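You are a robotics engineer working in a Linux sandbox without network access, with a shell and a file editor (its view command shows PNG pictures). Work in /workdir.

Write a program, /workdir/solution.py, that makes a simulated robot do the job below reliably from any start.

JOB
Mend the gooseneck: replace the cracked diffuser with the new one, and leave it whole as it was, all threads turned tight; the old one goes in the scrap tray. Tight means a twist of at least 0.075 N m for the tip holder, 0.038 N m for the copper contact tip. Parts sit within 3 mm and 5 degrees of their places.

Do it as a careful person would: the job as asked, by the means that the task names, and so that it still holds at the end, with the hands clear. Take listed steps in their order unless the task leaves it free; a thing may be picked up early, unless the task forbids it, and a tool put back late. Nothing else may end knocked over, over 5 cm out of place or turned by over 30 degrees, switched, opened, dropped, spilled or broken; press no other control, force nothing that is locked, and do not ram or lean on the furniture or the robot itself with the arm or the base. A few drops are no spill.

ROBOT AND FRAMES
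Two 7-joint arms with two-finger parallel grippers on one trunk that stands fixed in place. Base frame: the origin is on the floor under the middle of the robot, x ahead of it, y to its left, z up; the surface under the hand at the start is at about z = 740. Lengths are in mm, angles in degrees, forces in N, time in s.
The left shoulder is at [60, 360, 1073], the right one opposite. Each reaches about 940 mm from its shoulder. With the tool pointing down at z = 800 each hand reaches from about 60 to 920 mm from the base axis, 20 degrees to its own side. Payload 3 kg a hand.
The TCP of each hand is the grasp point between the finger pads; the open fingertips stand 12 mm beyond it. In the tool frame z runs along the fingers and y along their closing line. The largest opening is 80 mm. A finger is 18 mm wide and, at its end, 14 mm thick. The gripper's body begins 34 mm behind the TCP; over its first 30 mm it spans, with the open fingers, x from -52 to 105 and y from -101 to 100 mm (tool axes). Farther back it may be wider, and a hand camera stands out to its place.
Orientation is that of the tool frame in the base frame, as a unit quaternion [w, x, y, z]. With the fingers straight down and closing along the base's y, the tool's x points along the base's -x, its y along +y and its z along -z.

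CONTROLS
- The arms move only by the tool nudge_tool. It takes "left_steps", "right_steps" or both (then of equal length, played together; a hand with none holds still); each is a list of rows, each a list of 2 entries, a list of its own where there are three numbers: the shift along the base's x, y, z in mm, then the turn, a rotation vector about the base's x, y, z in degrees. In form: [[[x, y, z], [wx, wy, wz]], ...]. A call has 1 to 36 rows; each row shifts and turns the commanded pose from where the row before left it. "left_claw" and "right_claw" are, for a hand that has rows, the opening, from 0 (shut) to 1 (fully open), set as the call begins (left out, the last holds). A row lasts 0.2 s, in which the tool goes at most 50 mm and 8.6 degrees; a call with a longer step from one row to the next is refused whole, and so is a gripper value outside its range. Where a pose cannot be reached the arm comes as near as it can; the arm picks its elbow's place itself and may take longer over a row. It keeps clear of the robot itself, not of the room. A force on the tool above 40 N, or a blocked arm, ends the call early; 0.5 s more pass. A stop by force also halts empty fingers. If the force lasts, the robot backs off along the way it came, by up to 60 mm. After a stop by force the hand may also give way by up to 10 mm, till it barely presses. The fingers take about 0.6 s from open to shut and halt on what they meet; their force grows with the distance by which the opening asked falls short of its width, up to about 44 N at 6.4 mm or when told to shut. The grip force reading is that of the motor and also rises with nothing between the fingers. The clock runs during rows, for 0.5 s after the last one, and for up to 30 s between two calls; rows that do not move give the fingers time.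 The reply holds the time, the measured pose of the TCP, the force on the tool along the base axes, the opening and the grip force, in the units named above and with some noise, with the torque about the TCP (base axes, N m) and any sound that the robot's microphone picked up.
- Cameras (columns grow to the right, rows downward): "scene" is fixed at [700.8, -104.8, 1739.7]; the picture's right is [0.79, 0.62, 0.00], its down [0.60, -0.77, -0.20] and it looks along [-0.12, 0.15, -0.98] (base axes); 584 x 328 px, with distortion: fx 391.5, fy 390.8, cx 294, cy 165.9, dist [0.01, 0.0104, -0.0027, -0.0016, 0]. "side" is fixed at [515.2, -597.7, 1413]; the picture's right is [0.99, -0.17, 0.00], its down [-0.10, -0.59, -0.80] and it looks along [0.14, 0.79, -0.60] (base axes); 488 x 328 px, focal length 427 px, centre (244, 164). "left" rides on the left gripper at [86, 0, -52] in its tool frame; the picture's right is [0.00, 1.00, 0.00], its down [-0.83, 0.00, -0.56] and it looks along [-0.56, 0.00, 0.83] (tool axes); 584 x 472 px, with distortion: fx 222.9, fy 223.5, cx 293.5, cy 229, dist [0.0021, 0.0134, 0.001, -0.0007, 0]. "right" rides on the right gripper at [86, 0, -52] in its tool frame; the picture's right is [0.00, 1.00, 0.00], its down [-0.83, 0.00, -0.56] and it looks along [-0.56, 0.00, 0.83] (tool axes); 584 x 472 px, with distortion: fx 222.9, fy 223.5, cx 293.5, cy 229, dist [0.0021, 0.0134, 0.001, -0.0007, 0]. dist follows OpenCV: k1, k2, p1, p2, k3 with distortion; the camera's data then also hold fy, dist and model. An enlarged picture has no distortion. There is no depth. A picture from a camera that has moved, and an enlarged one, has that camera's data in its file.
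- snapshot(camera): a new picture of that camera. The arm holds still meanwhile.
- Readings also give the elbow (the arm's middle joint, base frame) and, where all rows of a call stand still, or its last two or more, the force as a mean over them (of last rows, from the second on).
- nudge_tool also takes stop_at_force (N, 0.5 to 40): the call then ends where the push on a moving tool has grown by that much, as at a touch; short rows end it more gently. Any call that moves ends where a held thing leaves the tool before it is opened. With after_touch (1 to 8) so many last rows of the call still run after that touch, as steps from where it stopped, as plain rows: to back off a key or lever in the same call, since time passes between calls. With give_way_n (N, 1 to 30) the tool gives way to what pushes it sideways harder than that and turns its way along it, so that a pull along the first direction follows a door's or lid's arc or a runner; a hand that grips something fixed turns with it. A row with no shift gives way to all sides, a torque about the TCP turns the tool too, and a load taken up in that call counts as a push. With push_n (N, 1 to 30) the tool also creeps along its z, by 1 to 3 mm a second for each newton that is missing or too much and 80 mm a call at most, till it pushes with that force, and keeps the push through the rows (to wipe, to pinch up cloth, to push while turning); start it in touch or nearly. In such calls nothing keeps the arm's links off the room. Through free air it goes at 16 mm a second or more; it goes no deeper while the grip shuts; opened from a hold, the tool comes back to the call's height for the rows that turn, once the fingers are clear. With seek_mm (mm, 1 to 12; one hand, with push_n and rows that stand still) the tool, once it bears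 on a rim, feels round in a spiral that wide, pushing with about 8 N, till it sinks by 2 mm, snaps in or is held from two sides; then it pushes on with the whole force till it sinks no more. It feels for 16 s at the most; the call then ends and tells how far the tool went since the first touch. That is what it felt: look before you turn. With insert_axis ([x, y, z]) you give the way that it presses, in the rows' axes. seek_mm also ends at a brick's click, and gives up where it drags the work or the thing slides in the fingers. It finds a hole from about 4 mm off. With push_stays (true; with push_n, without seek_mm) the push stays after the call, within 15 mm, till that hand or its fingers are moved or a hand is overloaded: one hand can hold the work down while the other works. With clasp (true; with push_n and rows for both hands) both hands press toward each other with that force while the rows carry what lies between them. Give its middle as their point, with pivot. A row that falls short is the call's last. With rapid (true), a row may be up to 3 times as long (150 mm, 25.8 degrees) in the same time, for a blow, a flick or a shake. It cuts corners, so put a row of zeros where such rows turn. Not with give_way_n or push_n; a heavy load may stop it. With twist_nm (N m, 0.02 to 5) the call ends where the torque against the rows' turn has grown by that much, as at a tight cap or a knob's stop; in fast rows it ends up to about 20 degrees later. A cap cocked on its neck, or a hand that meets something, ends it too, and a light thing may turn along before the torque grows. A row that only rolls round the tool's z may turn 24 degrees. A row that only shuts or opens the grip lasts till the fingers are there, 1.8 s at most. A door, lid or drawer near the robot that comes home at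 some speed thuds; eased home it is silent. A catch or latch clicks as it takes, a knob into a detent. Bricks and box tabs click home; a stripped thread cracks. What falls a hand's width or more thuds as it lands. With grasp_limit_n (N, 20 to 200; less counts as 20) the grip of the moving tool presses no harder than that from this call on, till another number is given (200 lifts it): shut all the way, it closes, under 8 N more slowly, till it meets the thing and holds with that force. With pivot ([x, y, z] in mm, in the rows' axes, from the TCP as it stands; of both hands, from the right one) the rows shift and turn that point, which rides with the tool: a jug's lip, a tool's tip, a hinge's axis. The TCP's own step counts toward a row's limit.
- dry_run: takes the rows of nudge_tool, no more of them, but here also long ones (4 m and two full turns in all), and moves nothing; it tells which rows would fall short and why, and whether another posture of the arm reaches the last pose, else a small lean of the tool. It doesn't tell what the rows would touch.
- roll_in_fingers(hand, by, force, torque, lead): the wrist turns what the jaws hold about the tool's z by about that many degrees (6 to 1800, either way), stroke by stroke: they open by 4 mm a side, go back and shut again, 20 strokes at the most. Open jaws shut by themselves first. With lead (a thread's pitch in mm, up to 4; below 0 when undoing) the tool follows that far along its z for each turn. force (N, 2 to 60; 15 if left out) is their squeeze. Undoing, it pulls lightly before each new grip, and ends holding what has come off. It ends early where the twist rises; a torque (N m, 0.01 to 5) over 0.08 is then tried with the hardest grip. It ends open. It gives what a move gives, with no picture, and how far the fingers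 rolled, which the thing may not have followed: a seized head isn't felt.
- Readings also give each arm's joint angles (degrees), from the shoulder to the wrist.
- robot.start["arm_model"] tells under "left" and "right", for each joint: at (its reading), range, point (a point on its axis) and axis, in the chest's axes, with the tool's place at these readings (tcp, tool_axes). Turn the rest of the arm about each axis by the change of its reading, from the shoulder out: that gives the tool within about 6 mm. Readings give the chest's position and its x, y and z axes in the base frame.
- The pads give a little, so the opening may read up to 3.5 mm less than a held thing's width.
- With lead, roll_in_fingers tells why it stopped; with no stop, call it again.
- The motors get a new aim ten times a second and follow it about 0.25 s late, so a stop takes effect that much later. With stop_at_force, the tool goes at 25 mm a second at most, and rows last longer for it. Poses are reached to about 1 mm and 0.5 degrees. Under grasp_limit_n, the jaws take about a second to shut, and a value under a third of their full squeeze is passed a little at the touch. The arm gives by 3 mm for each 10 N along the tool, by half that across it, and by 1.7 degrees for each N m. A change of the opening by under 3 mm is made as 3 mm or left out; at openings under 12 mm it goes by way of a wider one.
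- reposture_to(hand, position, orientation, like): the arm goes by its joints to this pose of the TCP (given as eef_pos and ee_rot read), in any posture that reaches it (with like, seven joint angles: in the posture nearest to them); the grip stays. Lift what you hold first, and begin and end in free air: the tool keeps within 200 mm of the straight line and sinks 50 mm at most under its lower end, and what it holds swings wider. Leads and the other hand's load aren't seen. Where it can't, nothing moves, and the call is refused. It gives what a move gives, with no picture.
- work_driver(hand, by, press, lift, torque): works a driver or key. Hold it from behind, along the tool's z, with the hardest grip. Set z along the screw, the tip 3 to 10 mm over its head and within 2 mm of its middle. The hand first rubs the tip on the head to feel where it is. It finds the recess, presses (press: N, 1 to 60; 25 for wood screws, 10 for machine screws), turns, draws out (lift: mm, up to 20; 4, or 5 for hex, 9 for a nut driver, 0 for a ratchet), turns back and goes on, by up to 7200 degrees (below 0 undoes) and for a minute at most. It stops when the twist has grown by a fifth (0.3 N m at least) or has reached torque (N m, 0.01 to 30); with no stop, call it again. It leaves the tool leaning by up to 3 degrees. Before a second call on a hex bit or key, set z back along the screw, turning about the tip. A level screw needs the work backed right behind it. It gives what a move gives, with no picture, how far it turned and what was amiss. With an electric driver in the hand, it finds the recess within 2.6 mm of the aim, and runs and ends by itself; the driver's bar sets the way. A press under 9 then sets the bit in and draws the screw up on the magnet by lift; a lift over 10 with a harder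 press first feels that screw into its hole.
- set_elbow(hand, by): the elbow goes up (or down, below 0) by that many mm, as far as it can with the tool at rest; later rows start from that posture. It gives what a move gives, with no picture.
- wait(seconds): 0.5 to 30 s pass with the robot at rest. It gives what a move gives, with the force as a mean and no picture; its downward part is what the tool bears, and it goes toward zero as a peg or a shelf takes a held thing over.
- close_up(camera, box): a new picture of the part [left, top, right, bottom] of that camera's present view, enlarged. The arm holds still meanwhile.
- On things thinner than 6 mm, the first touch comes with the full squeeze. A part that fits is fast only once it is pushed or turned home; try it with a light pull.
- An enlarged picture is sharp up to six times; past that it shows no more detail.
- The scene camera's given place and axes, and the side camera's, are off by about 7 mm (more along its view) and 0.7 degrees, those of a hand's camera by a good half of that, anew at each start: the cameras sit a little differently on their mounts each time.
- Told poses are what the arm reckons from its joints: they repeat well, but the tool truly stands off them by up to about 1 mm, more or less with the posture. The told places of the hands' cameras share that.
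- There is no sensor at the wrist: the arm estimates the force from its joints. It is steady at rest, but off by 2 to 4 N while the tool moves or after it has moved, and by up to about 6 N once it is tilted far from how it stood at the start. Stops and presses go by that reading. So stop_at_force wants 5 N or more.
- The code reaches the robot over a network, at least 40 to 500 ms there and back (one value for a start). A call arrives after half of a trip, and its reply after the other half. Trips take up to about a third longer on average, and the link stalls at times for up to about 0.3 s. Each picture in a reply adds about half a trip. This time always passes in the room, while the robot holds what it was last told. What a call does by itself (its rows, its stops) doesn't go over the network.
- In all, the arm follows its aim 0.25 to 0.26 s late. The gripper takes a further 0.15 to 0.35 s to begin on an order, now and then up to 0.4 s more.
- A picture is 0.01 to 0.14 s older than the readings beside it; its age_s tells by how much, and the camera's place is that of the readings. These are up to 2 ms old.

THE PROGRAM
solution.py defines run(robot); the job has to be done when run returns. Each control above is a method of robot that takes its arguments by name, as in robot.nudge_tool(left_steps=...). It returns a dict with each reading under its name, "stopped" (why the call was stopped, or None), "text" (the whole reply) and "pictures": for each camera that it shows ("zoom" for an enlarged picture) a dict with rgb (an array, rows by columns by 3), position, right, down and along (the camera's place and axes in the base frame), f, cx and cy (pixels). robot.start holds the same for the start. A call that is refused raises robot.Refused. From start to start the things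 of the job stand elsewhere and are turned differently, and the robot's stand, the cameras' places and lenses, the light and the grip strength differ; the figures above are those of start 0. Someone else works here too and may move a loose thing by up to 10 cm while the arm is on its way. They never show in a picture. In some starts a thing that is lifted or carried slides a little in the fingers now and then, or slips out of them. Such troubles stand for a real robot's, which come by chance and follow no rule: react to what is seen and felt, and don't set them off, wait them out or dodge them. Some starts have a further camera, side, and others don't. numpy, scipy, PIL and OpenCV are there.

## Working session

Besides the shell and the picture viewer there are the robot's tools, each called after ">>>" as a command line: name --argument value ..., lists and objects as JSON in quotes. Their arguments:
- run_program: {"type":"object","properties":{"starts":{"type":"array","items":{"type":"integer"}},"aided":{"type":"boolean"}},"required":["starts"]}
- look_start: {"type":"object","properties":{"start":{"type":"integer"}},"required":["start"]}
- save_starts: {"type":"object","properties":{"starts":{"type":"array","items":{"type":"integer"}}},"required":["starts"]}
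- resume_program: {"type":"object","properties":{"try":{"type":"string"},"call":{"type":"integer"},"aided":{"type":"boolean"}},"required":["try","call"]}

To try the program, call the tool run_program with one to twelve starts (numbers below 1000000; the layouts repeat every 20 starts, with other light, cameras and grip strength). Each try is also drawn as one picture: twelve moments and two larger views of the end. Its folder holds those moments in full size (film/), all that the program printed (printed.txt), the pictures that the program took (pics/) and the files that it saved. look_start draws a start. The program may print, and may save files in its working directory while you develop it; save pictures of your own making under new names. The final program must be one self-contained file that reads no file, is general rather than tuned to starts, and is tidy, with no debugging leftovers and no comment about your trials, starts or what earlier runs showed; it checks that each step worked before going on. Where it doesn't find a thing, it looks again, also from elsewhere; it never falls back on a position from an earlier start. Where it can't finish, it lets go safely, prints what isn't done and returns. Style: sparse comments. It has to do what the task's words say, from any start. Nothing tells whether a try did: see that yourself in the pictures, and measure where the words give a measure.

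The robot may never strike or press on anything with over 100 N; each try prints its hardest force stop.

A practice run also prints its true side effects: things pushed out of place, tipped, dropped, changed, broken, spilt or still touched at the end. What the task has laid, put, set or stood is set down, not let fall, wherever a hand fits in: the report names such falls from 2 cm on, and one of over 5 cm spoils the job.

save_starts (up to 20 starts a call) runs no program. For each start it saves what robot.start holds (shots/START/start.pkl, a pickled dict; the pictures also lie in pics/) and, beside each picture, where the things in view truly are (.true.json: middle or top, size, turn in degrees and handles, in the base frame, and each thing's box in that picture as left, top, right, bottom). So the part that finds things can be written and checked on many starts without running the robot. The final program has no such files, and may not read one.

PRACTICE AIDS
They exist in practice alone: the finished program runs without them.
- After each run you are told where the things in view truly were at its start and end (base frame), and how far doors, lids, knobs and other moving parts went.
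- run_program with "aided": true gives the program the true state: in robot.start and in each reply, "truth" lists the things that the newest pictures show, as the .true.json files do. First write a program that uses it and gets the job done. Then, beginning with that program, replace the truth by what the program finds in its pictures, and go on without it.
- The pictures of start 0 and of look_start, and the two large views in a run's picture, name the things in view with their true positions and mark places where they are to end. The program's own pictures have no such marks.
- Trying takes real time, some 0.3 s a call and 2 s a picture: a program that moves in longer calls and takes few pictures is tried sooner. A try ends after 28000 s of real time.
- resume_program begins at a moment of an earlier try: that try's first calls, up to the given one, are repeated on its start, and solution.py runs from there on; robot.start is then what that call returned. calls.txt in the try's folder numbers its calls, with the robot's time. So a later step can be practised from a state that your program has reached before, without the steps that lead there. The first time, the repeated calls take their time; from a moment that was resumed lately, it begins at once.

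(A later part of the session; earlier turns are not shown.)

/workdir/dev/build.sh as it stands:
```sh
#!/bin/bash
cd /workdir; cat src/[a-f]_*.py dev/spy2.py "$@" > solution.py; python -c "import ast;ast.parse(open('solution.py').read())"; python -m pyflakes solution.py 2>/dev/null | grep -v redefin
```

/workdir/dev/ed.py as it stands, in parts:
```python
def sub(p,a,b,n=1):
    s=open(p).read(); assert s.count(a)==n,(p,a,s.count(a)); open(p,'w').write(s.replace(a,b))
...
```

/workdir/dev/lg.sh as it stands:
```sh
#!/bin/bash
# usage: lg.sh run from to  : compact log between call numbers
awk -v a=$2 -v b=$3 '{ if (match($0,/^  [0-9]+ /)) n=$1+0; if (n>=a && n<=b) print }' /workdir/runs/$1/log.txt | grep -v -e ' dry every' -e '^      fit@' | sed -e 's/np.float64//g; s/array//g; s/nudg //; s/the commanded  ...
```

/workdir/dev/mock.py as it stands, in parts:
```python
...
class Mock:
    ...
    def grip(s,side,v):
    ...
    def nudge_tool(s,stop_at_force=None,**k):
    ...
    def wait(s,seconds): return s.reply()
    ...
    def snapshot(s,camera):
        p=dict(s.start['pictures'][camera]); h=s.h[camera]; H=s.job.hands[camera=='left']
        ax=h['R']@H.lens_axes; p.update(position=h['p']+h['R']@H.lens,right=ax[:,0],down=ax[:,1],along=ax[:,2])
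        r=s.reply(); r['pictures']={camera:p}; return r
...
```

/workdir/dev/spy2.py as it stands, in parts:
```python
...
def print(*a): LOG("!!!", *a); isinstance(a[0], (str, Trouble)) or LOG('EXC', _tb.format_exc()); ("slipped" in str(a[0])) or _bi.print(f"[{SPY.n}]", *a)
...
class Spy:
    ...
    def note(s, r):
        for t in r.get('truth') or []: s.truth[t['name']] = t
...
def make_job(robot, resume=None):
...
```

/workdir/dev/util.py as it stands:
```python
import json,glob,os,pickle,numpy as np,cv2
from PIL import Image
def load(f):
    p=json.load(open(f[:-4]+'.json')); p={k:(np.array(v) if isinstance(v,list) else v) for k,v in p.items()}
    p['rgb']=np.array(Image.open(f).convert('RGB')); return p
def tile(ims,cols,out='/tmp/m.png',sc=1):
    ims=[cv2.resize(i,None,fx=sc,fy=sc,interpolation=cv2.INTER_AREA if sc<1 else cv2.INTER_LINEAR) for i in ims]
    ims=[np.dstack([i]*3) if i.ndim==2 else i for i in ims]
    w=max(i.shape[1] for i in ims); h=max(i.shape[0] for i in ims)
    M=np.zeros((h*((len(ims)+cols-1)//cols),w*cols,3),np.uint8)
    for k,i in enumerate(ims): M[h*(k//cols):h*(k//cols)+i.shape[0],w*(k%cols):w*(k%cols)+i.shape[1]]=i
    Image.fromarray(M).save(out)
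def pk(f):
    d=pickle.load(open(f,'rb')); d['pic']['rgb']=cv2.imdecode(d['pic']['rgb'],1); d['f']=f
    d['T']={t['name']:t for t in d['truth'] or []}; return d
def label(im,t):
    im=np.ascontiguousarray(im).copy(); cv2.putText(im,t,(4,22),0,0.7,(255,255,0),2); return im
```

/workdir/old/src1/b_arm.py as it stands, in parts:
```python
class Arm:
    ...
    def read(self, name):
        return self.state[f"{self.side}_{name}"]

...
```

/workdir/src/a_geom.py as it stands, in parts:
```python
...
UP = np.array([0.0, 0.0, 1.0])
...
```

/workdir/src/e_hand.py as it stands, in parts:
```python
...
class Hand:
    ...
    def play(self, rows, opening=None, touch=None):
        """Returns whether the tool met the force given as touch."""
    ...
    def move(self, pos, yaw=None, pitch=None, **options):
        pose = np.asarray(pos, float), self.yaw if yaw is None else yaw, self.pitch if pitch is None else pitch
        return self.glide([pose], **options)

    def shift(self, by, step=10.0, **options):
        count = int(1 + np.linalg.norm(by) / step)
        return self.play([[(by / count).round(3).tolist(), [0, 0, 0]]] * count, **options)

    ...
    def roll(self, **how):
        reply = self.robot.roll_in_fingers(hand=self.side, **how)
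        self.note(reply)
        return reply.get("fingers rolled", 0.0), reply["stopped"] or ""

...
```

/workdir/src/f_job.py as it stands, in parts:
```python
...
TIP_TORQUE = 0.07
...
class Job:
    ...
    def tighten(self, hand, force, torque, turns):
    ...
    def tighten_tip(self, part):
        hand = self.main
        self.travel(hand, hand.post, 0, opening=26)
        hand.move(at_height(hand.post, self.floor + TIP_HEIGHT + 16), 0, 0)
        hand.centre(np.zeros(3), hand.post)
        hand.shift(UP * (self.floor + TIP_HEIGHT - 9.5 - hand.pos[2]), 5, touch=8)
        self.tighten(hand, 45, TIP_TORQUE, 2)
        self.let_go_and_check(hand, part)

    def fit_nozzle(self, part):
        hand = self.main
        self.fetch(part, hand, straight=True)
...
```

```bash
cd /workdir && cat > dev/tipang2.py <<'EOF'
import sys; sys.path.insert(0,'dev')
from util import *
for run in sorted(glob.glob('runs/03[123]_*')):
    o=[]
    for f in sorted(glob.glob(f'{run}/d/*.pk'),key=lambda f:int(os.path.basename(f).split('_')[0])):
        d=pickle.load(open(f,'rb')); T={t['name']:t for t in d['truth'] or []}
        a,b=T.get('tip holder'),T.get('copper contact tip')
        if a and b: o.append((a['yaw'],b['yaw']))
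    rolls=[l.split('fingers rolled:')[1].split('|')[0].strip() for l in open(run+'/log.txt') if 'fingers rolled' in l]
    print(run[5:],o[0],o[-1],rolls)
EOF
python dev/tipang2.py
cat > dev/x5.py <<'EOF'
def run(robot):
    job = make_job(robot, ('032_start72', 162)); h = job.main; r = job.robot
    def tr(tag, s=0.5):
        p = r.snapshot(camera='right'); T = {t['name']: t for t in p['truth']}
        w = r.wait(seconds=s)
        _bi.print(tag, 'yaw %.1f' % h.yaw, 'Mz', w['right_moment'][2], 'w', w['right_grip_width'], [T[n]['yaw'] for n in ('tip holder', 'copper contact tip') if n in T])
    def twist(a, n, **k):
        rep = r.nudge_tool(right_steps=[[[0,0,0],[0,0,a]]] * n, **k); h.note(rep); return rep['stopped']
    tr('start', 10); tr('start', 10); tr('start', 10)
    h.grip(0); tr('shut')
    s = twist(-1, 30, twist_nm=0.06); tr(f'tw {s}'); h.grip(20); tr('open')
    h.move(h.pos, 0, 0); h.grip(0); twist(4, 10); h.grip(20); tr('loosened')
    for t in (0.02, 0.03, 0.04, 0.05, 0.07, 0.08, 0.1):
        a = h.roll(by=180, lead=1, force=45, torque=t); tr(f'roll {t} {a[0]} {a[1][-20:]}')
    h.move(h.pos, 0, 0); h.grip(0); s = twist(-1, 30, twist_nm=0.06); tr(f'tw {s}'); h.grip(20); tr('open')
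EOF
dev/build.sh dev/x5.py
```

```text
031_start60 (-90.0, -90.0) (-90.0, -89.0) ['-950.0', '-540.0', '1000.0', '261.0', '2.0']
031_start61 (-90.0, -90.0) (-92.0, -90.0) ['-961.0', '-540.0', '1010.0', '235.0', '2.0']
031_start62 (-90.0, -90.0) (-90.0, -88.0) ['-950.0', '-540.0', '1000.0', '261.0', '2.0']
031_start63 (-90.0, -90.0) (-167.0, -167.0) ['-960.0', '-540.0', '990.0', '302.0', '2.0']
031_start64 (-90.0, -90.0) (-158.0, -156.0) ['-950.0', '-540.0', '1000.0', '312.0', '2.0']
031_start65 (-90.0, -90.0) (-91.0, -88.0) ['-950.0', '-540.0', '980.0', '332.0', '2.0']
031_start66 (-90.0, -90.0) (-90.0, -88.0) ['-960.0', '-540.0', '1010.0', '234.0', '1.0']
031_start67 (-90.0, -90.0) (-91.0, -87.0) ['-950.0', '-540.0', '1000.0', '316.0', '9.0']
031_start68 (-90.0, -90.0) (-31.0, -28.0) ['-950.0', '-540.0', '1000.0', '317.0', '1.0']
031_start69 (-90.0, -90.0) (-91.0, -86.0) ['-950.0', '-540.0', '1000.0', '319.0', '9.0']
031_start70 (-90.0, -90.0) (-91.0, -88.0) ['-971.0', '-540.0', '1010.0', '235.0', '2.0']
031_start71 (-90.0, -90.0) (-91.0, -88.0) ['-940.0', '-540.0', '980.0', '261.0', '2.0']
032_start72 (-90.0, -90.0) (-90.0, -87.0) ['-950.0', '-530.0', '990.0', '316.0', '2.0']
032_start73 (-90.0, -90.0) (-91.0, -90.0) ['-960.0', '-540.0', '1000.0', '260.0', '2.0']
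032_start74 (-90.0, -90.0) (-90.0, -88.0) ['-950.0', '-530.0', '1000.0', '261.0', '1.0']
032_start75 (-90.0, -90.0) (-90.0, -86.0) ['-960.0', '-530.0', '1000.0', '319.0', '8.0']
032_start76 (-90.0, -90.0) (156.0, 159.0) ['-950.0', '-540.0', '1000.0', '364.0', '2.0']
032_start77 (-90.0, -90.0) (-91.0, -89.0) ['-960.0', '-540.0', '980.0', '261.0', '2.0']
032_start78 (-90.0, -90.0) (172.0, 174.0) ['-950.0', '-540.0', '1000.0', '312.0', '2.0']
032_start79 (-90.0, -90.0) (-91.0, -89.0) ['-951.0', '-530.0', '980.0', '260.0', '1.0']
032_start80 (-90.0, -90.0) (-153.0, -149.0) ['-950.0', '-540.0', '1000.0', '311.0', '2.0']
032_start81 (-90.0, -90.0) (-92.0, -89.0) ['-961.0', '-540.0', '1010.0', '234.0', '2.0']
032_start82 (-90.0, -90.0) (-90.0, -88.0) ['-950.0', '-540.0', '1000.0', '261.0', '2.0']
032_start83 (-90.0, -90.0) (-150.0, -147.0) ['-930.0', '-540.0', '980.0', '261.0', '2.0']
033_start50 (-90.0, -90.0) (-31.0, -27.0) ['-971.0', '-540.0', '1010.0', '235.0', '9.0']
033_start53 (-90.0, -90.0) (-92.0, -88.0) ['-960.0', '-540.0', '1000.0', '260.0', '2.0']
033_start56 (-90.0, -90.0) (-92.0, -88.0) ['-940.0', '-540.0', '1000.0', '260.0', '2.0']
033_start57 (-90.0, -90.0) (-32.0, -30.0) ['-960.0', '-530.0', '970.0', '286.0', '1.0']
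033_start59 (-90.0, -90.0) (-93.0, -88.0) ['-810.0', '-710.0', '980.0', '260.0', '2.0']
033_start84 (-90.0, -90.0) (150.0, 153.0) ['-950.0', '-540.0', '-250.0', '1000.0', '260.0', '9.0']
033_start85 (-90.0, -90.0) (-152.0, -150.0) ['-950.0', '-530.0', '980.0', '312.0', '2.0']
033_start86 (-90.0, -90.0) (-91.0, -88.0) ['-940.0', '-540.0', '1010.0', '235.0', '9.0']
033_start87 (-90.0, -90.0) (-90.0, -86.0) ['-950.0', '-540.0', '1000.0', '261.0', '8.0']
033_start88 (-90.0, -90.0) (-90.0, -88.0) ['-950.0', '-540.0', '1000.0', '312.0', '2.0']
033_start89 (-90.0, -90.0) (-6.0, -5.0) ['-960.0', '-540.0', '1000.0', '234.0', '2.0']
033_start90 (-90.0, -90.0) (-92.0, -90.0) ['-940.0', '-540.0', '1010.0', '235.0', '1.0']
```

>>> resume_program --try "032_start72" --call 170 --aided true

```text
start 72: the program ran to its end; ended at 684 s after 50 calls; force stops 0; side effects: none; picture: runs/035_start72/film.png
truly, at the start (base frame, mm): new diffuser middle [746.0, -130.0, 752.0], turned -165.0 degrees; copper contact tip middle [660.0, -10.0, 906.0], turned -90.0 degrees; copper gas nozzle middle [660.0, -10.0, 879.0], turned -90.0 degrees; scrap tray inside top [680.0, 260.0, 744.0], turned -90.0 degrees; scrap tray middle [680.0, 260.0, 755.0], turned -90.0 degrees
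truly, at the end (base frame, mm): new diffuser middle [660.0, -10.0, 867.0], turned -175.0 degrees; tip holder middle [660.0, -10.0, 888.0], turned -90.0 degrees; copper contact tip middle [660.0, -10.0, 906.0], turned -90.0 degrees; copper gas nozzle middle [584.0, -209.0, 782.0], turned -72.0 degrees; cracked diffuser middle [679.0, 259.0, 756.0], turned -90.0 degrees; scrap tray inside top [680.0, 260.0, 744.0], turned -90.0 degrees; gooseneck leaflet middle [928.0, -58.0, 873.0], turned -88.0 degrees; scrap tray middle [680.0, 260.0, 755.0], turned -90.0 degrees; spare parts carton middle [840.0, -340.0, 755.0], turned -98.0 degrees
start yaw 0.1 Mz 0.0 w 25.8 [-90.0, -90.0]
start yaw 0.1 Mz -0.02 w 25.8 [-90.0, -90.0]
start yaw 0.1 Mz -0.01 w 25.8 [-90.0, -90.0]
shut yaw 0.1 Mz -0.02 w 8.8 [-90.0, -90.0]
tw stopped in row 2 (right hand): the torque grew by the amount asked; the commanded pose is now the measured one yaw -0.6 Mz -0.02 w 8.8 [-90.0, -90.0]
open yaw -0.5 Mz 0.03 w 19.8 [-90.0, -90.0]
loosened yaw 40.0 Mz -0.09 w 19.8 [-90.0, -50.0]
roll 0.02 9.0 the torque asked for yaw 24.0 Mz -0.12 w 15.8 [-90.0, -68.0]
roll 0.03 2.0 the torque asked for yaw 19.3 Mz -0.05 w 15.8 [-90.0, -73.0]
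roll 0.04 2.0 the torque asked for yaw 13.6 Mz -0.15 w 15.8 [-90.0, -81.0]
roll 0.05 2.0 the torque asked for yaw 10.6 Mz -0.07 w 16.0 [-90.0, -90.0]
roll 0.07 1.0 the torque asked for yaw 9.1 Mz -0.05 w 16.5 [-90.0, -90.0]
roll 0.08 104.0 the torque asked for yaw 76.0 Mz -0.01 w 15.8 [-90.0, -90.0]
roll 0.1 2.0 the torque asked for yaw 70.2 Mz -0.04 w 16.0 [-90.0, -90.0]
tw stopped in row 2 (right hand): the torque grew by the amount asked; the commanded pose is now the measured one yaw -0.5 Mz -0.11 w 8.8 [-90.0, -90.0]
open yaw -0.5 Mz -0.09 w 19.8 [-90.0, -90.0]
```

```bash
cd /workdir && cat > dev/x5.py <<'EOF'
def run(robot):
    job = make_job(robot, ('032_start72', 162)); h = job.main; r = job.robot
    def tr(tag, s=0.5):
        p = r.snapshot(camera='right'); T = {t['name']: t for t in p['truth']}
        _bi.print(tag, 'yaw %.1f' % h.yaw, h.pos, h.width, [T[n]['yaw'] for n in ('tip holder', 'copper contact tip') if n in T])
    def twist(a, n, **k):
        rep = r.nudge_tool(right_steps=[[[0,0,0],[0,0,a]]] * n, **k); h.note(rep); return rep['stopped']
    for by, t in ((720, 0.07), (720, 0.07), (180, 0.07), (30, 0.07), (720, 0.07), (720, 0.1), (30, 0.1)):
        a = h.roll(by=by, lead=1, force=45, torque=t); tr(f'roll {by} {t} {a[0]} {a[1][-20:]}')
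        h.grip(38); tr('open')
        h.move(h.pos, 0, 0, opening=26); tr('back')
    h.grip(0); tr('shut'); twist(-1, 6); tr('tw'); h.grip(26); tr('open')
EOF
dev/build.sh dev/x5.py
```

```text
(no output)
```

>>> resume_program --try "032_start72" --call 170 --aided true

```text
start 72: the program ran to its end; ended at 637 s after 48 calls; force stops 0; side effects: none; picture: runs/036_start72/film.png
truly, at the start (base frame, mm): new diffuser middle [746.0, -130.0, 752.0], turned -165.0 degrees; copper contact tip middle [660.0, -10.0, 906.0], turned -90.0 degrees; copper gas nozzle middle [660.0, -10.0, 879.0], turned -90.0 degrees; scrap tray inside top [680.0, 260.0, 744.0], turned -90.0 degrees; scrap tray middle [680.0, 260.0, 755.0], turned -90.0 degrees
truly, at the end (base frame, mm): new diffuser middle [660.0, -10.0, 867.0], turned -175.0 degrees; tip holder middle [660.0, -10.0, 888.0], turned -90.0 degrees; copper contact tip middle [660.0, -10.0, 906.0], turned -90.0 degrees; copper gas nozzle middle [584.0, -209.0, 782.0], turned -72.0 degrees; cracked diffuser middle [679.0, 259.0, 756.0], turned -90.0 degrees; scrap tray inside top [680.0, 260.0, 744.0], turned -90.0 degrees; gooseneck leaflet middle [928.0, -58.0, 873.0], turned -88.0 degrees; scrap tray middle [680.0, 260.0, 755.0], turned -90.0 degrees; spare parts carton middle [840.0, -340.0, 755.0], turned -98.0 degrees
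roll 720 0.07 1.0 the torque asked for yaw -10.0 [660.9 -10.5 911.3] 15.8 [-90.0, -88.0]
open yaw -10.0 [660.9 -10.5 911.3] 37.8 [-90.0, -88.0]
back yaw -0.1 [660.8 -10.5 911.9] 25.8 [-90.0, -88.0]
roll 720 0.07 9.0 the torque asked for yaw -11.6 [660.9 -10.9 911.8] 15.8 [-90.0, -88.0]
open yaw -11.6 [660.9 -10.9 911.8] 37.8 [-90.0, -88.0]
back yaw -0.1 [660.8 -10.7 911.8] 25.8 [-90.0, -88.0]
roll 180 0.07 3.0 the torque asked for yaw -4.8 [660.8 -10.8 911.9] 16.8 [-90.0, -88.0]
open yaw -4.8 [660.8 -10.7 911.9] 37.8 [-90.0, -88.0]
back yaw -0.5 [660.7 -10.6 911.8] 25.8 [-90.0, -88.0]
roll 30 0.07 7.0 the torque asked for yaw -9.1 [660.8 -10.8 911.8] 15.8 [-90.0, -87.0]
open yaw -9.1 [660.8 -10.8 911.8] 37.8 [-90.0, -87.0]
back yaw 0.1 [660.8 -11.4 911.4] 25.8 [-90.0, -87.0]
roll 720 0.07 9.0 the torque asked for yaw -12.1 [660.5 -10.8 911.6] 15.8 [-90.0, -87.0]
open yaw -12.1 [660.5 -10.8 911.6] 37.8 [-90.0, -87.0]
back yaw -0.3 [660.5 -10.9 911.6] 25.8 [-90.0, -87.0]
roll 720 0.1 2.0 the torque asked for yaw -18.5 [660.7 -11.  911.7] 16.0 [-90.0, -90.0]
open yaw -18.5 [660.7 -11.  911.7] 38.0 [-90.0, -90.0]
back yaw -0.0 [660.6 -11.  911.8] 26.0 [-90.0, -90.0]
roll 30 0.1 2.0 the torque asked for yaw -17.8 [660.7 -10.9 911.7] 16.0 [-90.0, -89.0]
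open yaw -17.8 [660.7 -10.9 911.7] 38.0 [-90.0, -89.0]
back yaw 0.2 [660.7 -11.1 911.8] 26.0 [-90.0, -89.0]
shut yaw 0.1 [660.6 -10.8 911.8] 8.8 [-90.0, -89.0]
tw yaw -5.6 [660.6 -10.8 911.8] 8.8 [-91.0, -91.0]
open yaw -6.0 [660.6 -10.7 911.8] 25.8 [-90.0, -90.0]
```

```bash
cd /workdir && cat > dev/tipang3.py <<'EOF'
import sys,re; sys.path.insert(0,'dev')
from util import *
for run in sorted(glob.glob(sys.argv[1])):
    L=open(run+'/log.txt').read().split('\n')
    rolls=[int(l.split()[0]) for l in L if 'fingers rolled' in l and 'orque=0.16' in l]
    tips=[int(l.split()[0]) for l in L if 'fingers rolled' in l and 'orque=0.07' in l]
    if not rolls: continue
    o=[]
    for f in sorted(glob.glob(f'{run}/d/*.pk'),key=lambda f:int(os.path.basename(f).split('_')[0])):
        d=pickle.load(open(f,'rb')); T={t['name']:t for t in d['truth'] or []}; n=int(os.path.basename(f).split('_')[0])
        a,b=T.get('tip holder'),T.get('copper contact tip')
        if a and b: o.append((n,a['yaw'],b['yaw']))
    before=[x for x in o if x[0]<rolls[0]][-1]; after=[x for x in o if x[0]>rolls[-1]][0]; end=[x for x in o if x[0]>tips[-1]][-1]
    print(run[5:], before[1], after[1]-before[1], end[1]-before[1], 'tip', end[2]-end[1])
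EOF
python dev/tipang3.py 'runs/03[123]_*'
```

```text
031_start60 -90.0 0.0 0.0 tip 1.0
031_start61 -90.0 -2.0 -2.0 tip 2.0
031_start62 -89.0 -1.0 -1.0 tip 2.0
031_start63 -90.0 -77.0 -77.0 tip 0.0
031_start64 -90.0 -68.0 -68.0 tip 2.0
031_start65 -90.0 -1.0 -1.0 tip 3.0
031_start66 -90.0 0.0 0.0 tip 2.0
031_start67 -90.0 -1.0 -1.0 tip 4.0
031_start68 -30.0 -1.0 -1.0 tip 3.0
031_start69 -90.0 -1.0 -1.0 tip 5.0
031_start70 -90.0 -1.0 -1.0 tip 3.0
031_start71 -90.0 -1.0 -1.0 tip 3.0
032_start72 -89.0 -1.0 -1.0 tip 3.0
032_start73 -90.0 -1.0 -1.0 tip 1.0
032_start74 -89.0 -1.0 -1.0 tip 2.0
032_start75 -89.0 -1.0 -1.0 tip 4.0
032_start76 -90.0 246.0 246.0 tip 3.0
032_start77 -90.0 -1.0 -1.0 tip 2.0
032_start78 -90.0 262.0 262.0 tip 2.0
032_start79 -90.0 -1.0 -1.0 tip 2.0
032_start80 -90.0 -63.0 -63.0 tip 4.0
032_start81 -91.0 -1.0 -1.0 tip 3.0
032_start82 -90.0 0.0 0.0 tip 2.0
032_start83 -150.0 0.0 0.0 tip 3.0
033_start50 -30.0 -1.0 -1.0 tip 4.0
033_start53 -91.0 -1.0 -1.0 tip 4.0
033_start56 -91.0 -1.0 -1.0 tip 4.0
033_start57 -31.0 -1.0 -1.0 tip 2.0
033_start59 -111.0 18.0 18.0 tip 5.0
033_start84 150.0 0.0 0.0 tip 3.0
033_start85 -90.0 -62.0 -62.0 tip 2.0
033_start86 -90.0 -1.0 -1.0 tip 3.0
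033_start87 -89.0 -1.0 -1.0 tip 4.0
033_start88 -47.0 -43.0 -43.0 tip 2.0
033_start89 -3.0 -3.0 -3.0 tip 1.0
033_start90 -91.0 -1.0 -1.0 tip 2.0
```

```bash
cd /workdir && grep -n "STEP" runs/032_start76/log.txt | tail -6; grep "fingers rolled" runs/032_start76/log.txt | cut -c1-60; ls runs/032_start76/st
cat > dev/x5.py <<'EOF'
def run(robot):
    job = make_job(robot, ('032_start76', N0)); h = job.main; r = job.robot
    def tr(tag, s=0.5):
        p = r.snapshot(camera='right'); T = {t['name']: t for t in p['truth']}
        _bi.print(tag, 'yaw %.1f' % h.yaw, h.pos, h.width, [T[n]['yaw'] for n in ('tip holder', 'copper contact tip') if n in T])
    def twist(a, n, **k):
        rep = r.nudge_tool(right_steps=[[[0,0,0],[0,0,a]]] * n, **k); h.note(rep)
        _bi.print([l for l in rep['text'].split('\n') if 'sound' in l or 'crack' in l or 'heard' in l], rep['right_moment'])
    tr('start')
    h.grip(0); tr('shut')
    for _ in range(3): twist(-2, 6); tr('tw')
    h.grip(39); tr('open')
    h.shift(UP * (job.floor + 155 - h.pos[2]), 4); h.move(h.pos, 60 * round((156 - 0) / 60) - 204, 0); tr('down')
    h.grip(0); tr('shut')
    for _ in range(5): twist(-2, 3); tr('tw')
    h.grip(39); tr('open')
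EOF
```

```text
171:=== STEP 137 ['screw the tip holder tight']
213:=== STEP 170 ['tighten the contact tip']
223:=== STEP 178 ['push the nozzle home']
257:=== STEP 203 ['see that the cracked diffuser lies in the tray']
265:=== STEP 209 withdraw
266:=== STEP 209 withdraw
  65 t161 roll r by=-1800.0 lead=-1.0 force=25.0 [659.8, -59
  66 t206 roll r by=-1800.0 lead=-1.0 force=25.0 [659.7, -60
  166 t404 roll r by=1800.0 lead=1.0 force=25.0 orque=0.16 [
  167 t449 roll r by=1800.0 lead=1.0 force=25.0 orque=0.16 [
  175 t471 roll r by=720.0 lead=1.0 force=45.0 orque=0.07 [6
000.pk
006.pk
021.pk
034.pk
036.pk
058.pk
079.pk
104.pk
137.pk
170.pk
178.pk
203.pk
209.pk
```

```bash
cd /workdir && sed -i 's/N0/170/' dev/x5.py && dev/build.sh dev/x5.py; sed -n 195,222p runs/032_start76/log.txt | cut -c1-220
```

```text
      fit@157 HOLDER [659.45 -59.74 896.05] [-0.01  0.    1.  ] 0.93
      HELD tip holder True [-0.35 -0.03 16.45] lean 0.0 foot-post [ -0.15  -0.13 155.75]  TRUE [660.0, -60.0, 905.0] tilt 0
  158 t332 nudg r force=7.0 [659.9, -60.0, 904.8] y-179.7 p-0.3 F[0.3, 1.0, -1.2] w13.4 g40 
      fit@159 HOLDER [659.32 -60.14 888.34] [-0.01  0.    1.  ] 0.91
      HELD tip holder True [-0.68  0.14 16.45] lean 0.2 foot-post [ -0.28  -0.54 148.04]  TRUE [660.0, -60.0, 898.0] tilt 0
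  160 t333 nudg r  [659.9, -60.0, 904.9] y-179.7 p-0.3 F[0.3, 1.0, -1.2] w13.4 g40 
  161 t333 nudg r  [659.5, -59.0, 904.9] y-179.7 p-0.3 F[0.3, 0.8, -1.4] w13.4 g40 
  162 t334 nudg r  [660.5, -58.9, 904.6] y-179.7 p-0.2 F[-0.5, 0.8, -0.9] w13.4 g40 
  163 t335 nudg r  [660.5, -59.8, 905.5] y-179.7 p-0.3 F[0.0, 0.6, -0.9] w13.4 g40 
  164 t336 nudg r force=7.0 [661.0, -59.8, 902.3] y-179.7 p-0.2 F[0.0, 1.2, -0.5] w13.4 g40 stopped in row 4 (right hand): TOUCH; 
      OFFER tip holder 145.5458553427809
  165 t342 nudg r  [660.4, -59.5, 899.6] y0.0 p0.2 F[-1.6, -0.5, -1.7] w13.4 g40 
  166 t404 roll r by=1800.0 lead=1.0 force=25.0 orque=0.16 [660.0, -59.8, 896.4] y-100.6 p0.7 F[-0.8, -0.9, -1.2] w22.7 g0 fingers rolled: 1000.0
  167 t449 roll r by=1800.0 lead=1.0 force=25.0 orque=0.16 [660.1, -59.5, 895.8] y64.7 p-0.8 F[-0.1, -1.4, -0.3] w22.7 g0 fingers rolled: 364.0 | stopped: the twist at the wrist rose to the torque asked for
  168 t450 nudg r _claw=0.49 [660.1, -59.5, 895.8] y64.7 p-0.8 F[-0.1, -1.3, -0.5] w38.8 g0 
  169 t452 nudg r  [659.6, -59.5, 951.3] y64.7 p-0.8 F[-1.6, -0.5, -0.7] w38.8 g0 
      fit@170 HOLDER [660.14 -59.18 879.26] [0.   0.01 1.  ] 0.88
      REC tip holder True 0.88 tint [-0.32  0.83  0.85] foot_h 139.0  TRUE [660.0, -60.0, 888.0] tilt 0
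=== STEP 170 ['tighten the contact tip']
  171 t454 nudg r  [659.5, -59.6, 1004.5] y64.7 p-0.7 F[-1.1, -0.8, -2.1] w38.8 g0 
  172 t456 nudg r _claw=0.33 [660.3, -60.1, 1005.5] y-0.5 p-0.2 F[0.5, -0.5, 0.4] w25.7 g0 
  173 t457 nudg r  [659.3, -59.6, 937.3] y0.2 p-0.1 F[0.2, -0.8, -0.6] w25.7 g0 
  174 t459 nudg r force=8.0 [659.2, -59.3, 910.7] y0.3 p-0.1 F[-1.0, 1.2, -0.7] w25.7 g0 
  175 t471 roll r by=720.0 lead=1.0 force=45.0 orque=0.07 [659.2, -59.6, 910.8] y-9.6 p0.0 F[0.0, 0.0, -1.7] w15.8 g0 fingers rolled: 2.0 | stopped: the twist at the wrist rose to the torque asked for
  176 t473 nudg r _claw=0.49 [659.2, -59.6, 910.8] y-9.6 p0.0 F[0.0, -0.1, -1.8] w38.9 g0 
  177 t474 nudg r  [659.0, -59.6, 951.3] y-9.6 p0.0 F[-0.2, -0.6, -0.1] w38.9 g0 
      fit@178 HOLDER [659.68 -59.58 879.68] [0. 0. 1.] 0.93
      REC tip holder True 0.93 tint [-0.47  0.82  0.93] foot_h 139.4  TRUE [660.0, -60.0, 888.0] tilt 0
```

>>> resume_program --try "032_start76" --call 175 --aided true

```text
start 76: the program ran to its end; ended at 494 s after 28 calls; force stops 0; side effects: none; picture: runs/037_start76/film.png
truly, at the start (base frame, mm): new diffuser middle [804.0, -94.0, 752.0], turned -153.0 degrees; copper contact tip middle [660.0, -60.0, 906.0], turned -90.0 degrees; copper gas nozzle middle [660.0, -60.0, 879.0], turned -90.0 degrees; scrap tray inside top [680.0, 210.0, 744.0], turned -90.0 degrees; scrap tray middle [680.0, 210.0, 755.0], turned -90.0 degrees
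truly, at the end (base frame, mm): new diffuser middle [660.0, -60.0, 867.0], turned -172.0 degrees; tip holder middle [660.0, -60.0, 888.0], turned 156.0 degrees; copper contact tip middle [660.0, -60.0, 906.0], turned 156.0 degrees; copper gas nozzle middle [585.0, -259.0, 782.0], turned -80.0 degrees; cracked diffuser middle [680.0, 211.0, 756.0], turned -90.0 degrees; scrap tray inside top [680.0, 210.0, 744.0], turned -90.0 degrees; scrap tray middle [680.0, 210.0, 755.0], turned -90.0 degrees; gooseneck leaflet middle [984.0, 85.0, 873.0], turned -90.0 degrees; spare parts carton middle [840.0, -390.0, 755.0], turned -98.0 degrees
start yaw -9.8 [659.2 -59.5 911. ] 15.8 [156.0, 159.0]
shut yaw -9.8 [659.2 -59.5 911.1] 8.9 [156.0, 159.0]
[] [0.07, -0.2, 0.17]
tw yaw -21.4 [659.1 -59.3 911.1] 8.9 [156.0, 156.0]
[] [-0.01, -0.35, -0.02]
tw yaw -33.7 [659.1 -59.1 911.1] 8.9 [156.0, 156.0]
[] [0.16, -0.02, 0.12]
tw yaw -45.5 [659.5 -59.1 911.1] 8.6 [156.0, 156.0]
open yaw -45.5 [659.5 -59.1 911.1] 38.8 [156.0, 156.0]
down yaw -23.9 [659.3 -60.1 895.5] 38.8 [156.0, 156.0]
shut yaw -24.0 [659.5 -59.6 895.6] 15.4 [156.0, 156.0]
[] [0.03, -0.05, 0.14]
tw yaw -29.9 [659.1 -59.1 895.2] 15.2 [156.0, 156.0]
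[] [-0.02, 0.05, 0.02]
tw yaw -36.1 [659.5 -59.3 895.2] 15.0 [156.0, 156.0]
[] [-0.16, -0.09, -0.1]
tw yaw -41.9 [659.5 -59.1 895.2] 14.5 [156.0, 156.0]
[] [-0.08, -0.23, -0.24]
tw yaw -48.4 [659.4 -59.  895.2] 13.9 [159.0, 159.0]
[] [-0.09, -0.02, 0.19]
tw yaw -53.6 [659.4 -58.8 895.2] 13.4 [156.0, 156.0]
open yaw -54.1 [659.4 -58.9 895.2] 38.5 [156.0, 156.0]
```

```bash
cd /workdir && cat dev/ed.py; python - <<'EOF'
import sys; sys.path.insert(0,'dev')
from ed import *
sub(J, '''        self.tighten(hand, 45, TIP_TORQUE, 2)
''', '''        self.tighten(hand, 45, TIP_TORQUE, 2)
        # The pads slip on the tip before its thread can strip, so a last short turn takes it right to its stop.
        hand.grip(0)
        hand.play([[[0, 0, 0], [0, 0, -2]]] * 7)
''')
EOF
grep -n "!!!\|STEP" runs/033_start86/log.txt | cut -c1-150 | head -40; dev/lg.sh 033_start86 196 216 220
```

```text
def sub(p,a,b,n=1):
    s=open(p).read(); assert s.count(a)==n,(p,a,s.count(a)); open(p,'w').write(s.replace(a,b))
J='src/f_job.py'; H='src/e_hand.py'; P='src/c_plan.py'; B='src/d_bench.py'; G='src/a_geom.py'; S='src/b_sight.py'
1:=== STEP 0 <lambda>
9:=== STEP 6 <lambda>
26:=== STEP 21 <lambda>
41:=== STEP 34 <lambda>
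44:=== STEP 36 ['take off the nozzle']
63:!!! the nozzle slipped out of the fingers
71:=== STEP 57 ['unscrew the tip holder']
100:=== STEP 81 ['put the cracked diffuser in the scrap tray']
131:=== STEP 106 ['fit the new diffuser']
163:=== STEP 128 ['screw the tip holder tight']
209:=== STEP 165 ['tighten the contact tip']
223:=== STEP 177 ['push the nozzle home']
241:!!! the nozzle slipped out of the fingers
267:!!! the nozzle slipped out of the fingers
764:!!! the nozzle is nowhere to be seen
765:=== STEP 532 withdraw
766:=== STEP 532 withdraw
768:!!! Not done: push the nozzle home; see that the cracked diffuser lies in the tray.
 197 t555 r _claw=1.0 [772.8, -354.7, 1005.6] y0.5 p-0.1 F[-1.6, -0.5, -0.1] w79.8 g0 
 REC nozzle True 0.75  foot_h 21.5 TRUE [795.0, -354.0, 753.0] tilt 90
 WAY right nozzle ((89.76), ([ 799.7 , -346.61, 753.9 ]), 50.80, 0, (49.76), ([0., 0., 0.]))
 200 t559 r _claw=0.62 [799.3, -345.4, 1005.8] y50.9 p0.1 F[-1.3, -0.2, -0.3] w49.8 g0 
 201 t568 r force=8.0 [799.8, -346.5, 802.7] y50.8 p-0.2 F[-0.6, -1.1, -0.2] w49.8 g0 
 REC nozzle True 0.67  foot_h 15.0 TRUE [795.0, -354.0, 753.0] tilt 90
 203 t571 r force=8.0 [802.5, -344.7, 761.0] y50.8 p0.2 F[0.6, -1.7, -0.1] w49.8 g0 
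 204 t573 r [802.5, -344.8, 761.0] y50.8 p0.2 F[0.8, -2.0, 0.0] w49.8 g0 
 205 t574 r [801.6, -343.7, 760.9] y50.8 p0.2 F[-1.4, -2.4, -0.1] w49.8 g0 
 206 t575 r [802.5, -345.2, 760.8] y50.8 p0.2 F[-0.4, -0.3, 0.3] w49.8 g0 
 207 t576 r [801.7, -343.7, 760.8] y50.8 p0.2 F[-0.5, -0.6, 0.1] w49.8 g0 
 208 t577 r force=8.0 [802.0, -343.9, 754.5] y50.8 p0.2 F[-1.0, -0.4, 0.7] w49.8 g0 
 209 t579 r _claw=0.0 [801.8, -344.0, 754.2] y50.8 p0.2 F[-0.9, -0.3, 0.6] w25.0 g41 
 210 t581 r [801.6, -344.0, 773.9] y50.8 p0.2 F[-0.6, -1.3, -3.0] w25.0 g41 
 211 t583 r [801.7, -344.0, 1007.1] y50.8 p0.0 F[-0.7, -1.5, -1.3] w0.0 g29 heard: thud | row 7 : the held thing left the tool; 
 212 t585 wait r conds=0.5 [801.8, -343.9, 1007.5] y50.8 p0.0 F[0.0, -0.7, 0.0] w0.0 g29 
!!! the nozzle slipped out of the fingers
 213 t588 wait r conds=2.0 [801.8, -343.9, 1007.5] y50.8 p0.0 F[-0.1, -0.6, -0.1] w0.0 g28 heard: thud, thud
 214 t590 r _claw=1.0 [781.4, -344.3, 1100.6] y1.1 p0.1 F[0.6, -0.4, -2.9] w80.0 g0 
 REC nozzle False 0.00  foot_h 0.0 TRUE [177.0, -1096.0, 13.0] tilt 90
 REC nozzle False 0.62  foot_h 8.2 TRUE [180.0, -1121.0, 13.0] tilt 90
 REC nozzle False 0.00  foot_h 0.0 TRUE [182.0, -1138.0, 13.0] tilt 90
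 REC nozzle False 0.66  foot_h 8.8 TRUE [182.0, -1141.0, 13.0] tilt 90
 REC nozzle False 0.59  foot_h 8.9 TRUE [182.0, -1141.0, 13.0] tilt 90
```

```bash
cd /workdir && cat src/a_geom.py src/b_sight.py
```

```text
"""Replaces the cracked diffuser of the torch gooseneck. Lengths are in mm, angles in degrees."""
from bisect import insort
from collections import namedtuple
from contextlib import suppress
from functools import lru_cache, partial
from itertools import product

import cv2
import numpy as np
from scipy import ndimage
from scipy.optimize import least_squares
from scipy.spatial.transform import Rotation

UP = np.array([0.0, 0.0, 1.0])
LEVEL = np.eye(3)[:2]
TABLE_Z = 740.0


class Trouble(Exception):
    """A step went wrong and may be tried again."""


class Lost(Trouble):
    """A thing was not found, though the whole bench was searched."""


class Stuck(Trouble):
    """A part lies where no hand gets at it."""


def unit(v):
    return v / np.linalg.norm(v, axis=-1, keepdims=True)


def turn(rotvec):
    return Rotation.from_rotvec(rotvec, degrees=True).as_matrix()


def heading(angle):
    a = np.radians(angle)
    return np.stack([np.cos(a), np.sin(a), np.zeros_like(a)], -1)


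def bearing(v):
    return float(np.degrees(np.arctan2(v[1], v[0])))


def wrap(angle, period=360.0):
    return (angle + period / 2) % period - period / 2


def at_height(point, z):
    return np.array([point[0], point[1], z], float)


def apart(a, b):
    return np.linalg.norm((a - b)[..., :2], axis=-1)


def across(axis):
    first = unit(np.cross(axis, [1.0, 0, 0] if abs(axis[0]) < 0.7 else [0, 1.0, 0]))
    return first, np.cross(axis, first)


@lru_cache(4096)
def attitude(yaw, pitch=0.0):
    """Tool axes with the fingers down; a positive pitch lowers the camera's side."""
    return turn(UP * yaw) @ turn([0.0, -pitch, 0.0]) @ np.diag([-1.0, 1.0, -1.0])


def righting_pitch(axis):
    """The pitch that stands a held part upright, from its axis in the tool frame."""
    return float(np.degrees(np.arctan2(-axis[0], -axis[2])))


TONES = np.array([[1 / 3, 2, 0], [1 / 3, -2, 2], [1 / 3, 0, -2]], np.float32)


def tones_of(rgb):
    """Brightness, red over green and green over blue, all as logarithms."""
    return np.log(rgb.astype(np.float32) + 16) @ TONES


class View:
    """An undistorted picture with its camera; mount corrects the camera's told place."""

    def __init__(self, picture, mount=None):
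        self.rgb, self.f = picture["rgb"], picture["f"]
        self.centre = np.array([picture["cx"], picture["cy"]])
        if picture.get("dist") is not None:
            lens = np.array([[self.f, 0, picture["cx"]], [0, self.f, picture["cy"]], [0, 0, 1]])
            told = lens.copy()
            told[1, 1] = picture.get("fy", self.f)
            maps = cv2.initUndistortRectifyMap(told, np.array(picture["dist"]), None, lens,
                                               self.rgb.shape[1::-1], cv2.CV_32FC1)
            self.rgb = cv2.remap(self.rgb, *maps, cv2.INTER_LINEAR, borderMode=cv2.BORDER_REPLICATE)
        self.size = np.array(self.rgb.shape[1::-1])
        self.told = np.array(picture["position"], float), np.column_stack([picture[k] for k in ("right", "down", "along")])
        self.remount(np.zeros(6) if mount is None else mount)
        self.tones = tones_of(self.rgb)

    def remount(self, mount):
        pos, axes = self.told
        self.eye, self.axes = pos + axes @ mount[:3], axes @ turn(mount[3:])
        return self

    def depth(self, points):
        return (points - self.eye) @ self.axes[:, 2]

    def project(self, points):
        local = (points - self.eye) @ self.axes
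        return local[..., :2] / np.maximum(local[..., 2:], 1) * self.f + self.centre

    def shows(self, pixels, margin=0):
        return np.all((pixels >= margin) & (pixels <= self.size - 1 - margin), -1)

    def ray(self, pixels):
        flat = (np.asarray(pixels, float) - self.centre) / self.f
        return np.concatenate([flat, np.ones_like(flat[..., :1])], -1) @ self.axes.T

    def on_level(self, pixels, z):
        ray = self.ray(pixels)
        return self.eye + ray * (z - self.eye[2]) / np.minimum(ray[..., 2:], -1e-3)


def sample(image, pixels):
    flat = pixels.reshape(-1, pixels.shape[-2], 2).astype(np.float32)
    values = cv2.remap(image, flat, None, cv2.INTER_LINEAR, borderMode=cv2.BORDER_REPLICATE)
    return values.reshape(pixels.shape[:-1] + image.shape[2:])


class Shape:
    """A turned part: its outline and the rings that show as edges, each as (radius, height)."""

    def __init__(self, outline, rings, bore=0.0, facets=(0, 0)):
        self.outline, self.rings, self.bore, self.facets = np.array(outline, float), rings, bore, facets
        self.radius, self.length = self.outline.max(0)

    def radius_at(self, height):
        return np.interp(height, self.outline[:, 1], self.outline[:, 0], left=0, right=0)

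    def skin(self, foot, axis, eye):
        """Points just under the side that faces the eye."""
        heights = np.linspace(0.05, 0.95, 12)[:, None] * self.length
        side = unit(np.cross(axis, eye - foot))
        out = heading(np.linspace(-50, 50, 7))[:, None, :2] @ [np.cross(side, axis), side]
        return foot + heights * axis + 0.88 * self.radius_at(heights) * out

    def contour(self, foot, axis, eye, step=1.0):
        """The visible edge points and their tangents."""
        frame = np.array([*across(axis), axis])
        eye = frame @ (eye - foot)
        points, tangents = [], []
        for radius, height in self.rings:
            angles = np.linspace(0, 360, max(12, int(2 * np.pi * radius / step)), endpoint=False)
            points.append(radius * heading(angles) + height * UP)
            tangents.append(heading(angles + 90))
        for (r0, h0), (r1, h1) in zip(self.outline, self.outline[1:]):
            if h1 - h0 < 1.5 or self.facets[0] < (h0 + h1) / 2 < self.facets[1]:
                continue
            slope = (r1 - r0) / (h1 - h0)
            graze = (r0 + slope * (eye[2] - h0)) / max(np.hypot(*eye[:2]), 1e-6)
            heights = np.arange(h0 + step / 2, h1, step)[:, None]
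            for side in (-1, 1) if abs(graze) < 1 else ():
                out = heading(bearing(eye) + side * np.degrees(np.arccos(graze)))
                points.append((r0 + slope * (heights - h0)) * out + heights * UP)
                tangents.append(np.tile(unit(slope * out + UP), (len(heights), 1)))
        points, tangents = np.vstack(points), np.vstack(tangents)
        path = points[:, None] + unit(eye - points)[:, None] * np.geomspace(0.3, 90, 28)[:, None]
        spread = np.hypot(path[..., 0], path[..., 1])
        seen = ~np.any((spread < self.radius_at(path[..., 2]) - 0.06) & (spread > self.bore + 0.06), 1)
        return foot + points[seen] @ frame, tangents[seen] @ frame


def image_normals(view, points, tangents):
    pixels = view.project(points)
    along = unit(view.project(points + 0.05 * tangents) - pixels)
    return pixels, along[:, ::-1] * [1, -1]


class EdgeMaps:
    """Edge strength by direction at half size, to slide contours over a picture."""
    BINS = 12

    def __init__(self, view):
        self.view = view
        tones = cv2.GaussianBlur(cv2.resize(view.tones, None, fx=0.5, fy=0.5, interpolation=cv2.INTER_AREA), (0, 0), 0.9)
        dx, dy = (cv2.Sobel(tones, -1, a, 1 - a, scale=0.125) for a in (1, 0))
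        angles = np.pi * np.arange(self.BINS) / self.BINS
        slopes = np.array([np.linalg.norm(dx * np.float32(np.cos(a)) + dy * np.float32(np.sin(a)), axis=2) for a in angles])
        pure = np.maximum(slopes - 1.5 * np.roll(slopes, self.BINS // 2, 0), 0)
        self.maps = [cv2.GaussianBlur(m / (m + 0.03), (0, 0), 1.0) for m in pure]

    def slide(self, pixels, normals, reach):
        """The best score and the shift in pixels, within reach, that gives it; reach may be a pair."""
        half = (np.minimum(reach, self.view.size * 0.7) / 2).astype(int) + 1
        width, height = 2 * half + 1
        total = np.zeros((height, width), np.float32)
        bins = np.round(np.arctan2(normals[:, 1], normals[:, 0]) / np.pi * self.BINS).astype(int) % self.BINS
        for (x, y), k in zip(np.round((pixels - 0.5) / 2).astype(int) - half, bins):
            part = self.maps[k][max(y, 0):max(y + height, 0), max(x, 0):max(x + width, 0)]
            total[max(-y, 0):max(-y, 0) + part.shape[0], max(-x, 0):max(-x, 0) + part.shape[1]] += part
        _, best, _, at = cv2.minMaxLoc(total)
        return best / len(pixels), 2.0 * (np.array(at) - half)


def edges_along(image, pixels, normals, reach):
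    """The clarity of the edges within reach along each normal, in half pixels, and their exact distances."""
    steps = np.arange(-reach - 1.5, reach + 1.6, 0.5)
    lines = pixels[:, None] + normals[:, None] * steps[:, None]
    sideways = normals[:, None, ::-1] * [1.5, -1.5]
    profile = sum(sample(image, lines + k * sideways) for k in (-1, 0, 1)) / 3
    profile = profile / (profile.mean(1, keepdims=True) + 16) @ TONES
    strength = np.linalg.norm(profile[:, 4:] - profile[:, :-4], axis=2) / 2
    before, here, after = strength[:, :-2], strength[:, 1:-1], strength[:, 2:]
    clarity = np.where((here > before) & (here >= after), here ** 2 / (here ** 2 + 0.022 ** 2), 0)
    fine = 0.25 * (after - before) / np.maximum(2 * here - before - after, 1e-6)
    return clarity, steps[3:-3] + np.clip(fine, -0.25, 0.25)


def consensus(slopes, clarity, gaps, amounts, reach, count=1200):
    """The change of pose, out of many drawn from a few edges each, that puts most of the contour on edges."""
    odds = (clarity ** 3 * np.exp(-2 * (gaps / reach) ** 2)).ravel() + 1e-9
    drawn = np.random.default_rng(0).choice(odds.size, (count, len(amounts) + 1), p=odds / odds.sum())
    rows = slopes[drawn // gaps.shape[1]]
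    wanted = np.einsum("hkd,hk->hd", rows, gaps.ravel()[drawn]) - amounts
    changes = np.linalg.solve(rows.transpose(0, 2, 1) @ rows + np.eye(len(amounts)), wanted[..., None])[..., 0]
    changes[0] = 0
    table = np.pad(ndimage.grey_dilation(clarity, structure=-0.03 * np.arange(-6.0, 7)[None] ** 2), ((0, 0), (1, 1)))
    cells = np.clip(np.round((changes @ slopes.T + reach) * 2).astype(int) + 1, 0, table.shape[1] - 1)
    scores = table[np.arange(len(table)), cells].mean(1) - 0.005 * ((amounts + changes) ** 2).sum(1)
    return changes[np.argmax(scores)]


def refine(view, shape, foot, axis, freedoms, hidden=None, reaches=(16, 9, 4)):
    """Fits a shape's contour to the picture.

    Each freedom is a shift in mm and a turn in degrees about the middle, as large as is likely.
    Returns the foot, the axis and the share of the contour that lies on an edge.
    """
    image = cv2.GaussianBlur(view.rgb.astype(np.float32), (0, 0), 0.9)
    shifts, turns = np.array(freedoms, float).transpose(1, 0, 2)
    start, start_axis = foot + axis * shape.length / 2, axis
    middle, amounts, share = start, np.zeros(len(shifts)), 0.0
    for reach in reaches:
        points, tangents = shape.contour(foot, axis, view.eye, max(0.4, 4 * view.depth(start) / view.f))
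        keep = view.shows(view.project(points), 4) & (True if hidden is None else ~hidden(points))
        if keep.sum() < max(12, 0.3 * len(keep)):
            return foot, axis, 0.0
        points = points[keep]
        pixels, normals = image_normals(view, points, tangents[keep])
        clarity, gaps = edges_along(image, pixels, normals, reach)
        motions = shifts[:, None] + np.cross(np.radians(turns)[:, None], points - middle)
        slopes = ((view.project(points + 0.01 * motions) - pixels) * normals).sum(-1).T / 0.01
        change = consensus(slopes, clarity, gaps, amounts, reach)
        for _ in range(6):
            votes = clarity * np.exp(-0.5 * ((gaps - (slopes @ change)[:, None]) / 1.5) ** 2)
            best = np.arange(len(votes)), votes.argmax(1)
            weighted = slopes.T * votes[best] * 0.3
            change = np.linalg.solve(weighted @ slopes + np.eye(len(amounts)), weighted @ gaps[best] - amounts)
        amounts += change
        middle, axis = start + amounts @ shifts, turn(amounts @ turns) @ start_axis
        foot, share = middle - axis * shape.length / 2, float(votes[best].mean())
    return foot, axis, share


def locate(view, shape, guesses, reach, freedoms, hidden=None, level=True, tries=3, possible=lambda foot, axis: True):
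    """Slides each guessed foot and axis by up to reach mm, on its level or across the view, and refines the best."""
    edges, found = EdgeMaps(view), []
    for foot, axis in guesses:
        middle = foot + axis * shape.length / 2
        scale = view.f / view.depth(middle)
        points, tangents = shape.contour(foot, axis, view.eye, max(0.7, 7 / scale))
        keep = slice(None) if hidden is None else ~hidden(points)
        score, shift = edges.slide(*image_normals(view, points[keep], tangents[keep]), np.multiply(reach, scale))
        pixel = view.project(middle) + shift
        moved = view.on_level(pixel, middle[2]) if level else view.eye + view.ray(pixel) * view.depth(middle)
        found.append((score, foot + moved - middle, axis))
    tried, best = [], (*guesses[0], 0.0)
    for _, foot, axis in sorted(found, key=lambda entry: -entry[0]):
        ends = np.array([foot, foot + axis * shape.length])
        if len(tried) < tries and all(np.abs(ends - other).max() > 1.5 for other in tried) and possible(foot, axis):
            tried.append(ends)
            fit = refine(view, shape, foot, axis, freedoms, hidden)
            if fit[2] > best[2] and possible(*fit[:2]):
                best = fit
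    return best


def slides(directions, size):
    return [(size * np.asarray(d, float), np.zeros(3)) for d in directions]


def swings(directions, size):
    return [(np.zeros(3), size * np.asarray(d, float)) for d in directions]


DIFFUSER = Shape([(8.9, 0), (9.38, 0.5), (9.38, 22.98), (8.9, 23.5)],
                 [(9.38, 0.5), (9.38, 22.98), (6.31, 23.5), (6.31, 0.5), (6.83, 0)], bore=6.31)
HOLDER = Shape([(8.85, 0), (8.95, 2.5), (7.5, 2.51), (7.5, 18), (5.03, 18.01), (4.9, 33), (2.75, 41)],
               [(8.85, 0.3), (8.95, 2.5), (5, 18.05), (2.77, 41), (0.66, 41.05)], facets=(2.5, 18))
NOZZLE = Shape([(12.88, 0), (12.82, 62), (10.42, 84)], [(12.8, 0.1), (11.34, 76), (10.43, 84), (7.85, 84)], 7.85)
TIP_FACE = Shape([(2.77, -0.1), (2.77, 0)], [(2.77, 0), (0.66, 0.05)])
NOZZLE_MOUTH = Shape([(2.77, -0.1), (2.77, 0)], [(10.43, 0.5), (7.85, 0.5), (2.77, 0), (0.66, 0.05)])
BORE, CHAMFER = (Shape([(radius, -0.1), (radius, 0)], [(radius, 0)]) for radius in (6.31, 6.83))


def ends_mixed_up(view, foot, axis):
    """Whether a diffuser's fit is the wrong way round: the true foot has a chamfer in the bore."""
    middle = foot + axis * DIFFUSER.length / 2
    ray = unit(view.eye - middle)
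    out = axis * np.sign(axis @ ray)
    freedoms = slides(across(ray), 0.3) + slides([ray], 1)
    face, _, bore = refine(view, BORE, middle + out * DIFFUSER.length / 2, out, freedoms, reaches=(6, 3))
    chamfer = refine(view, CHAMFER, face + 0.5 * out, out, slides(across(ray), 0.02), reaches=(3,))[2]
    return out @ ray > 0.45 and bore > 0.7 and (chamfer > 0.55) == (axis @ ray > 0)
```

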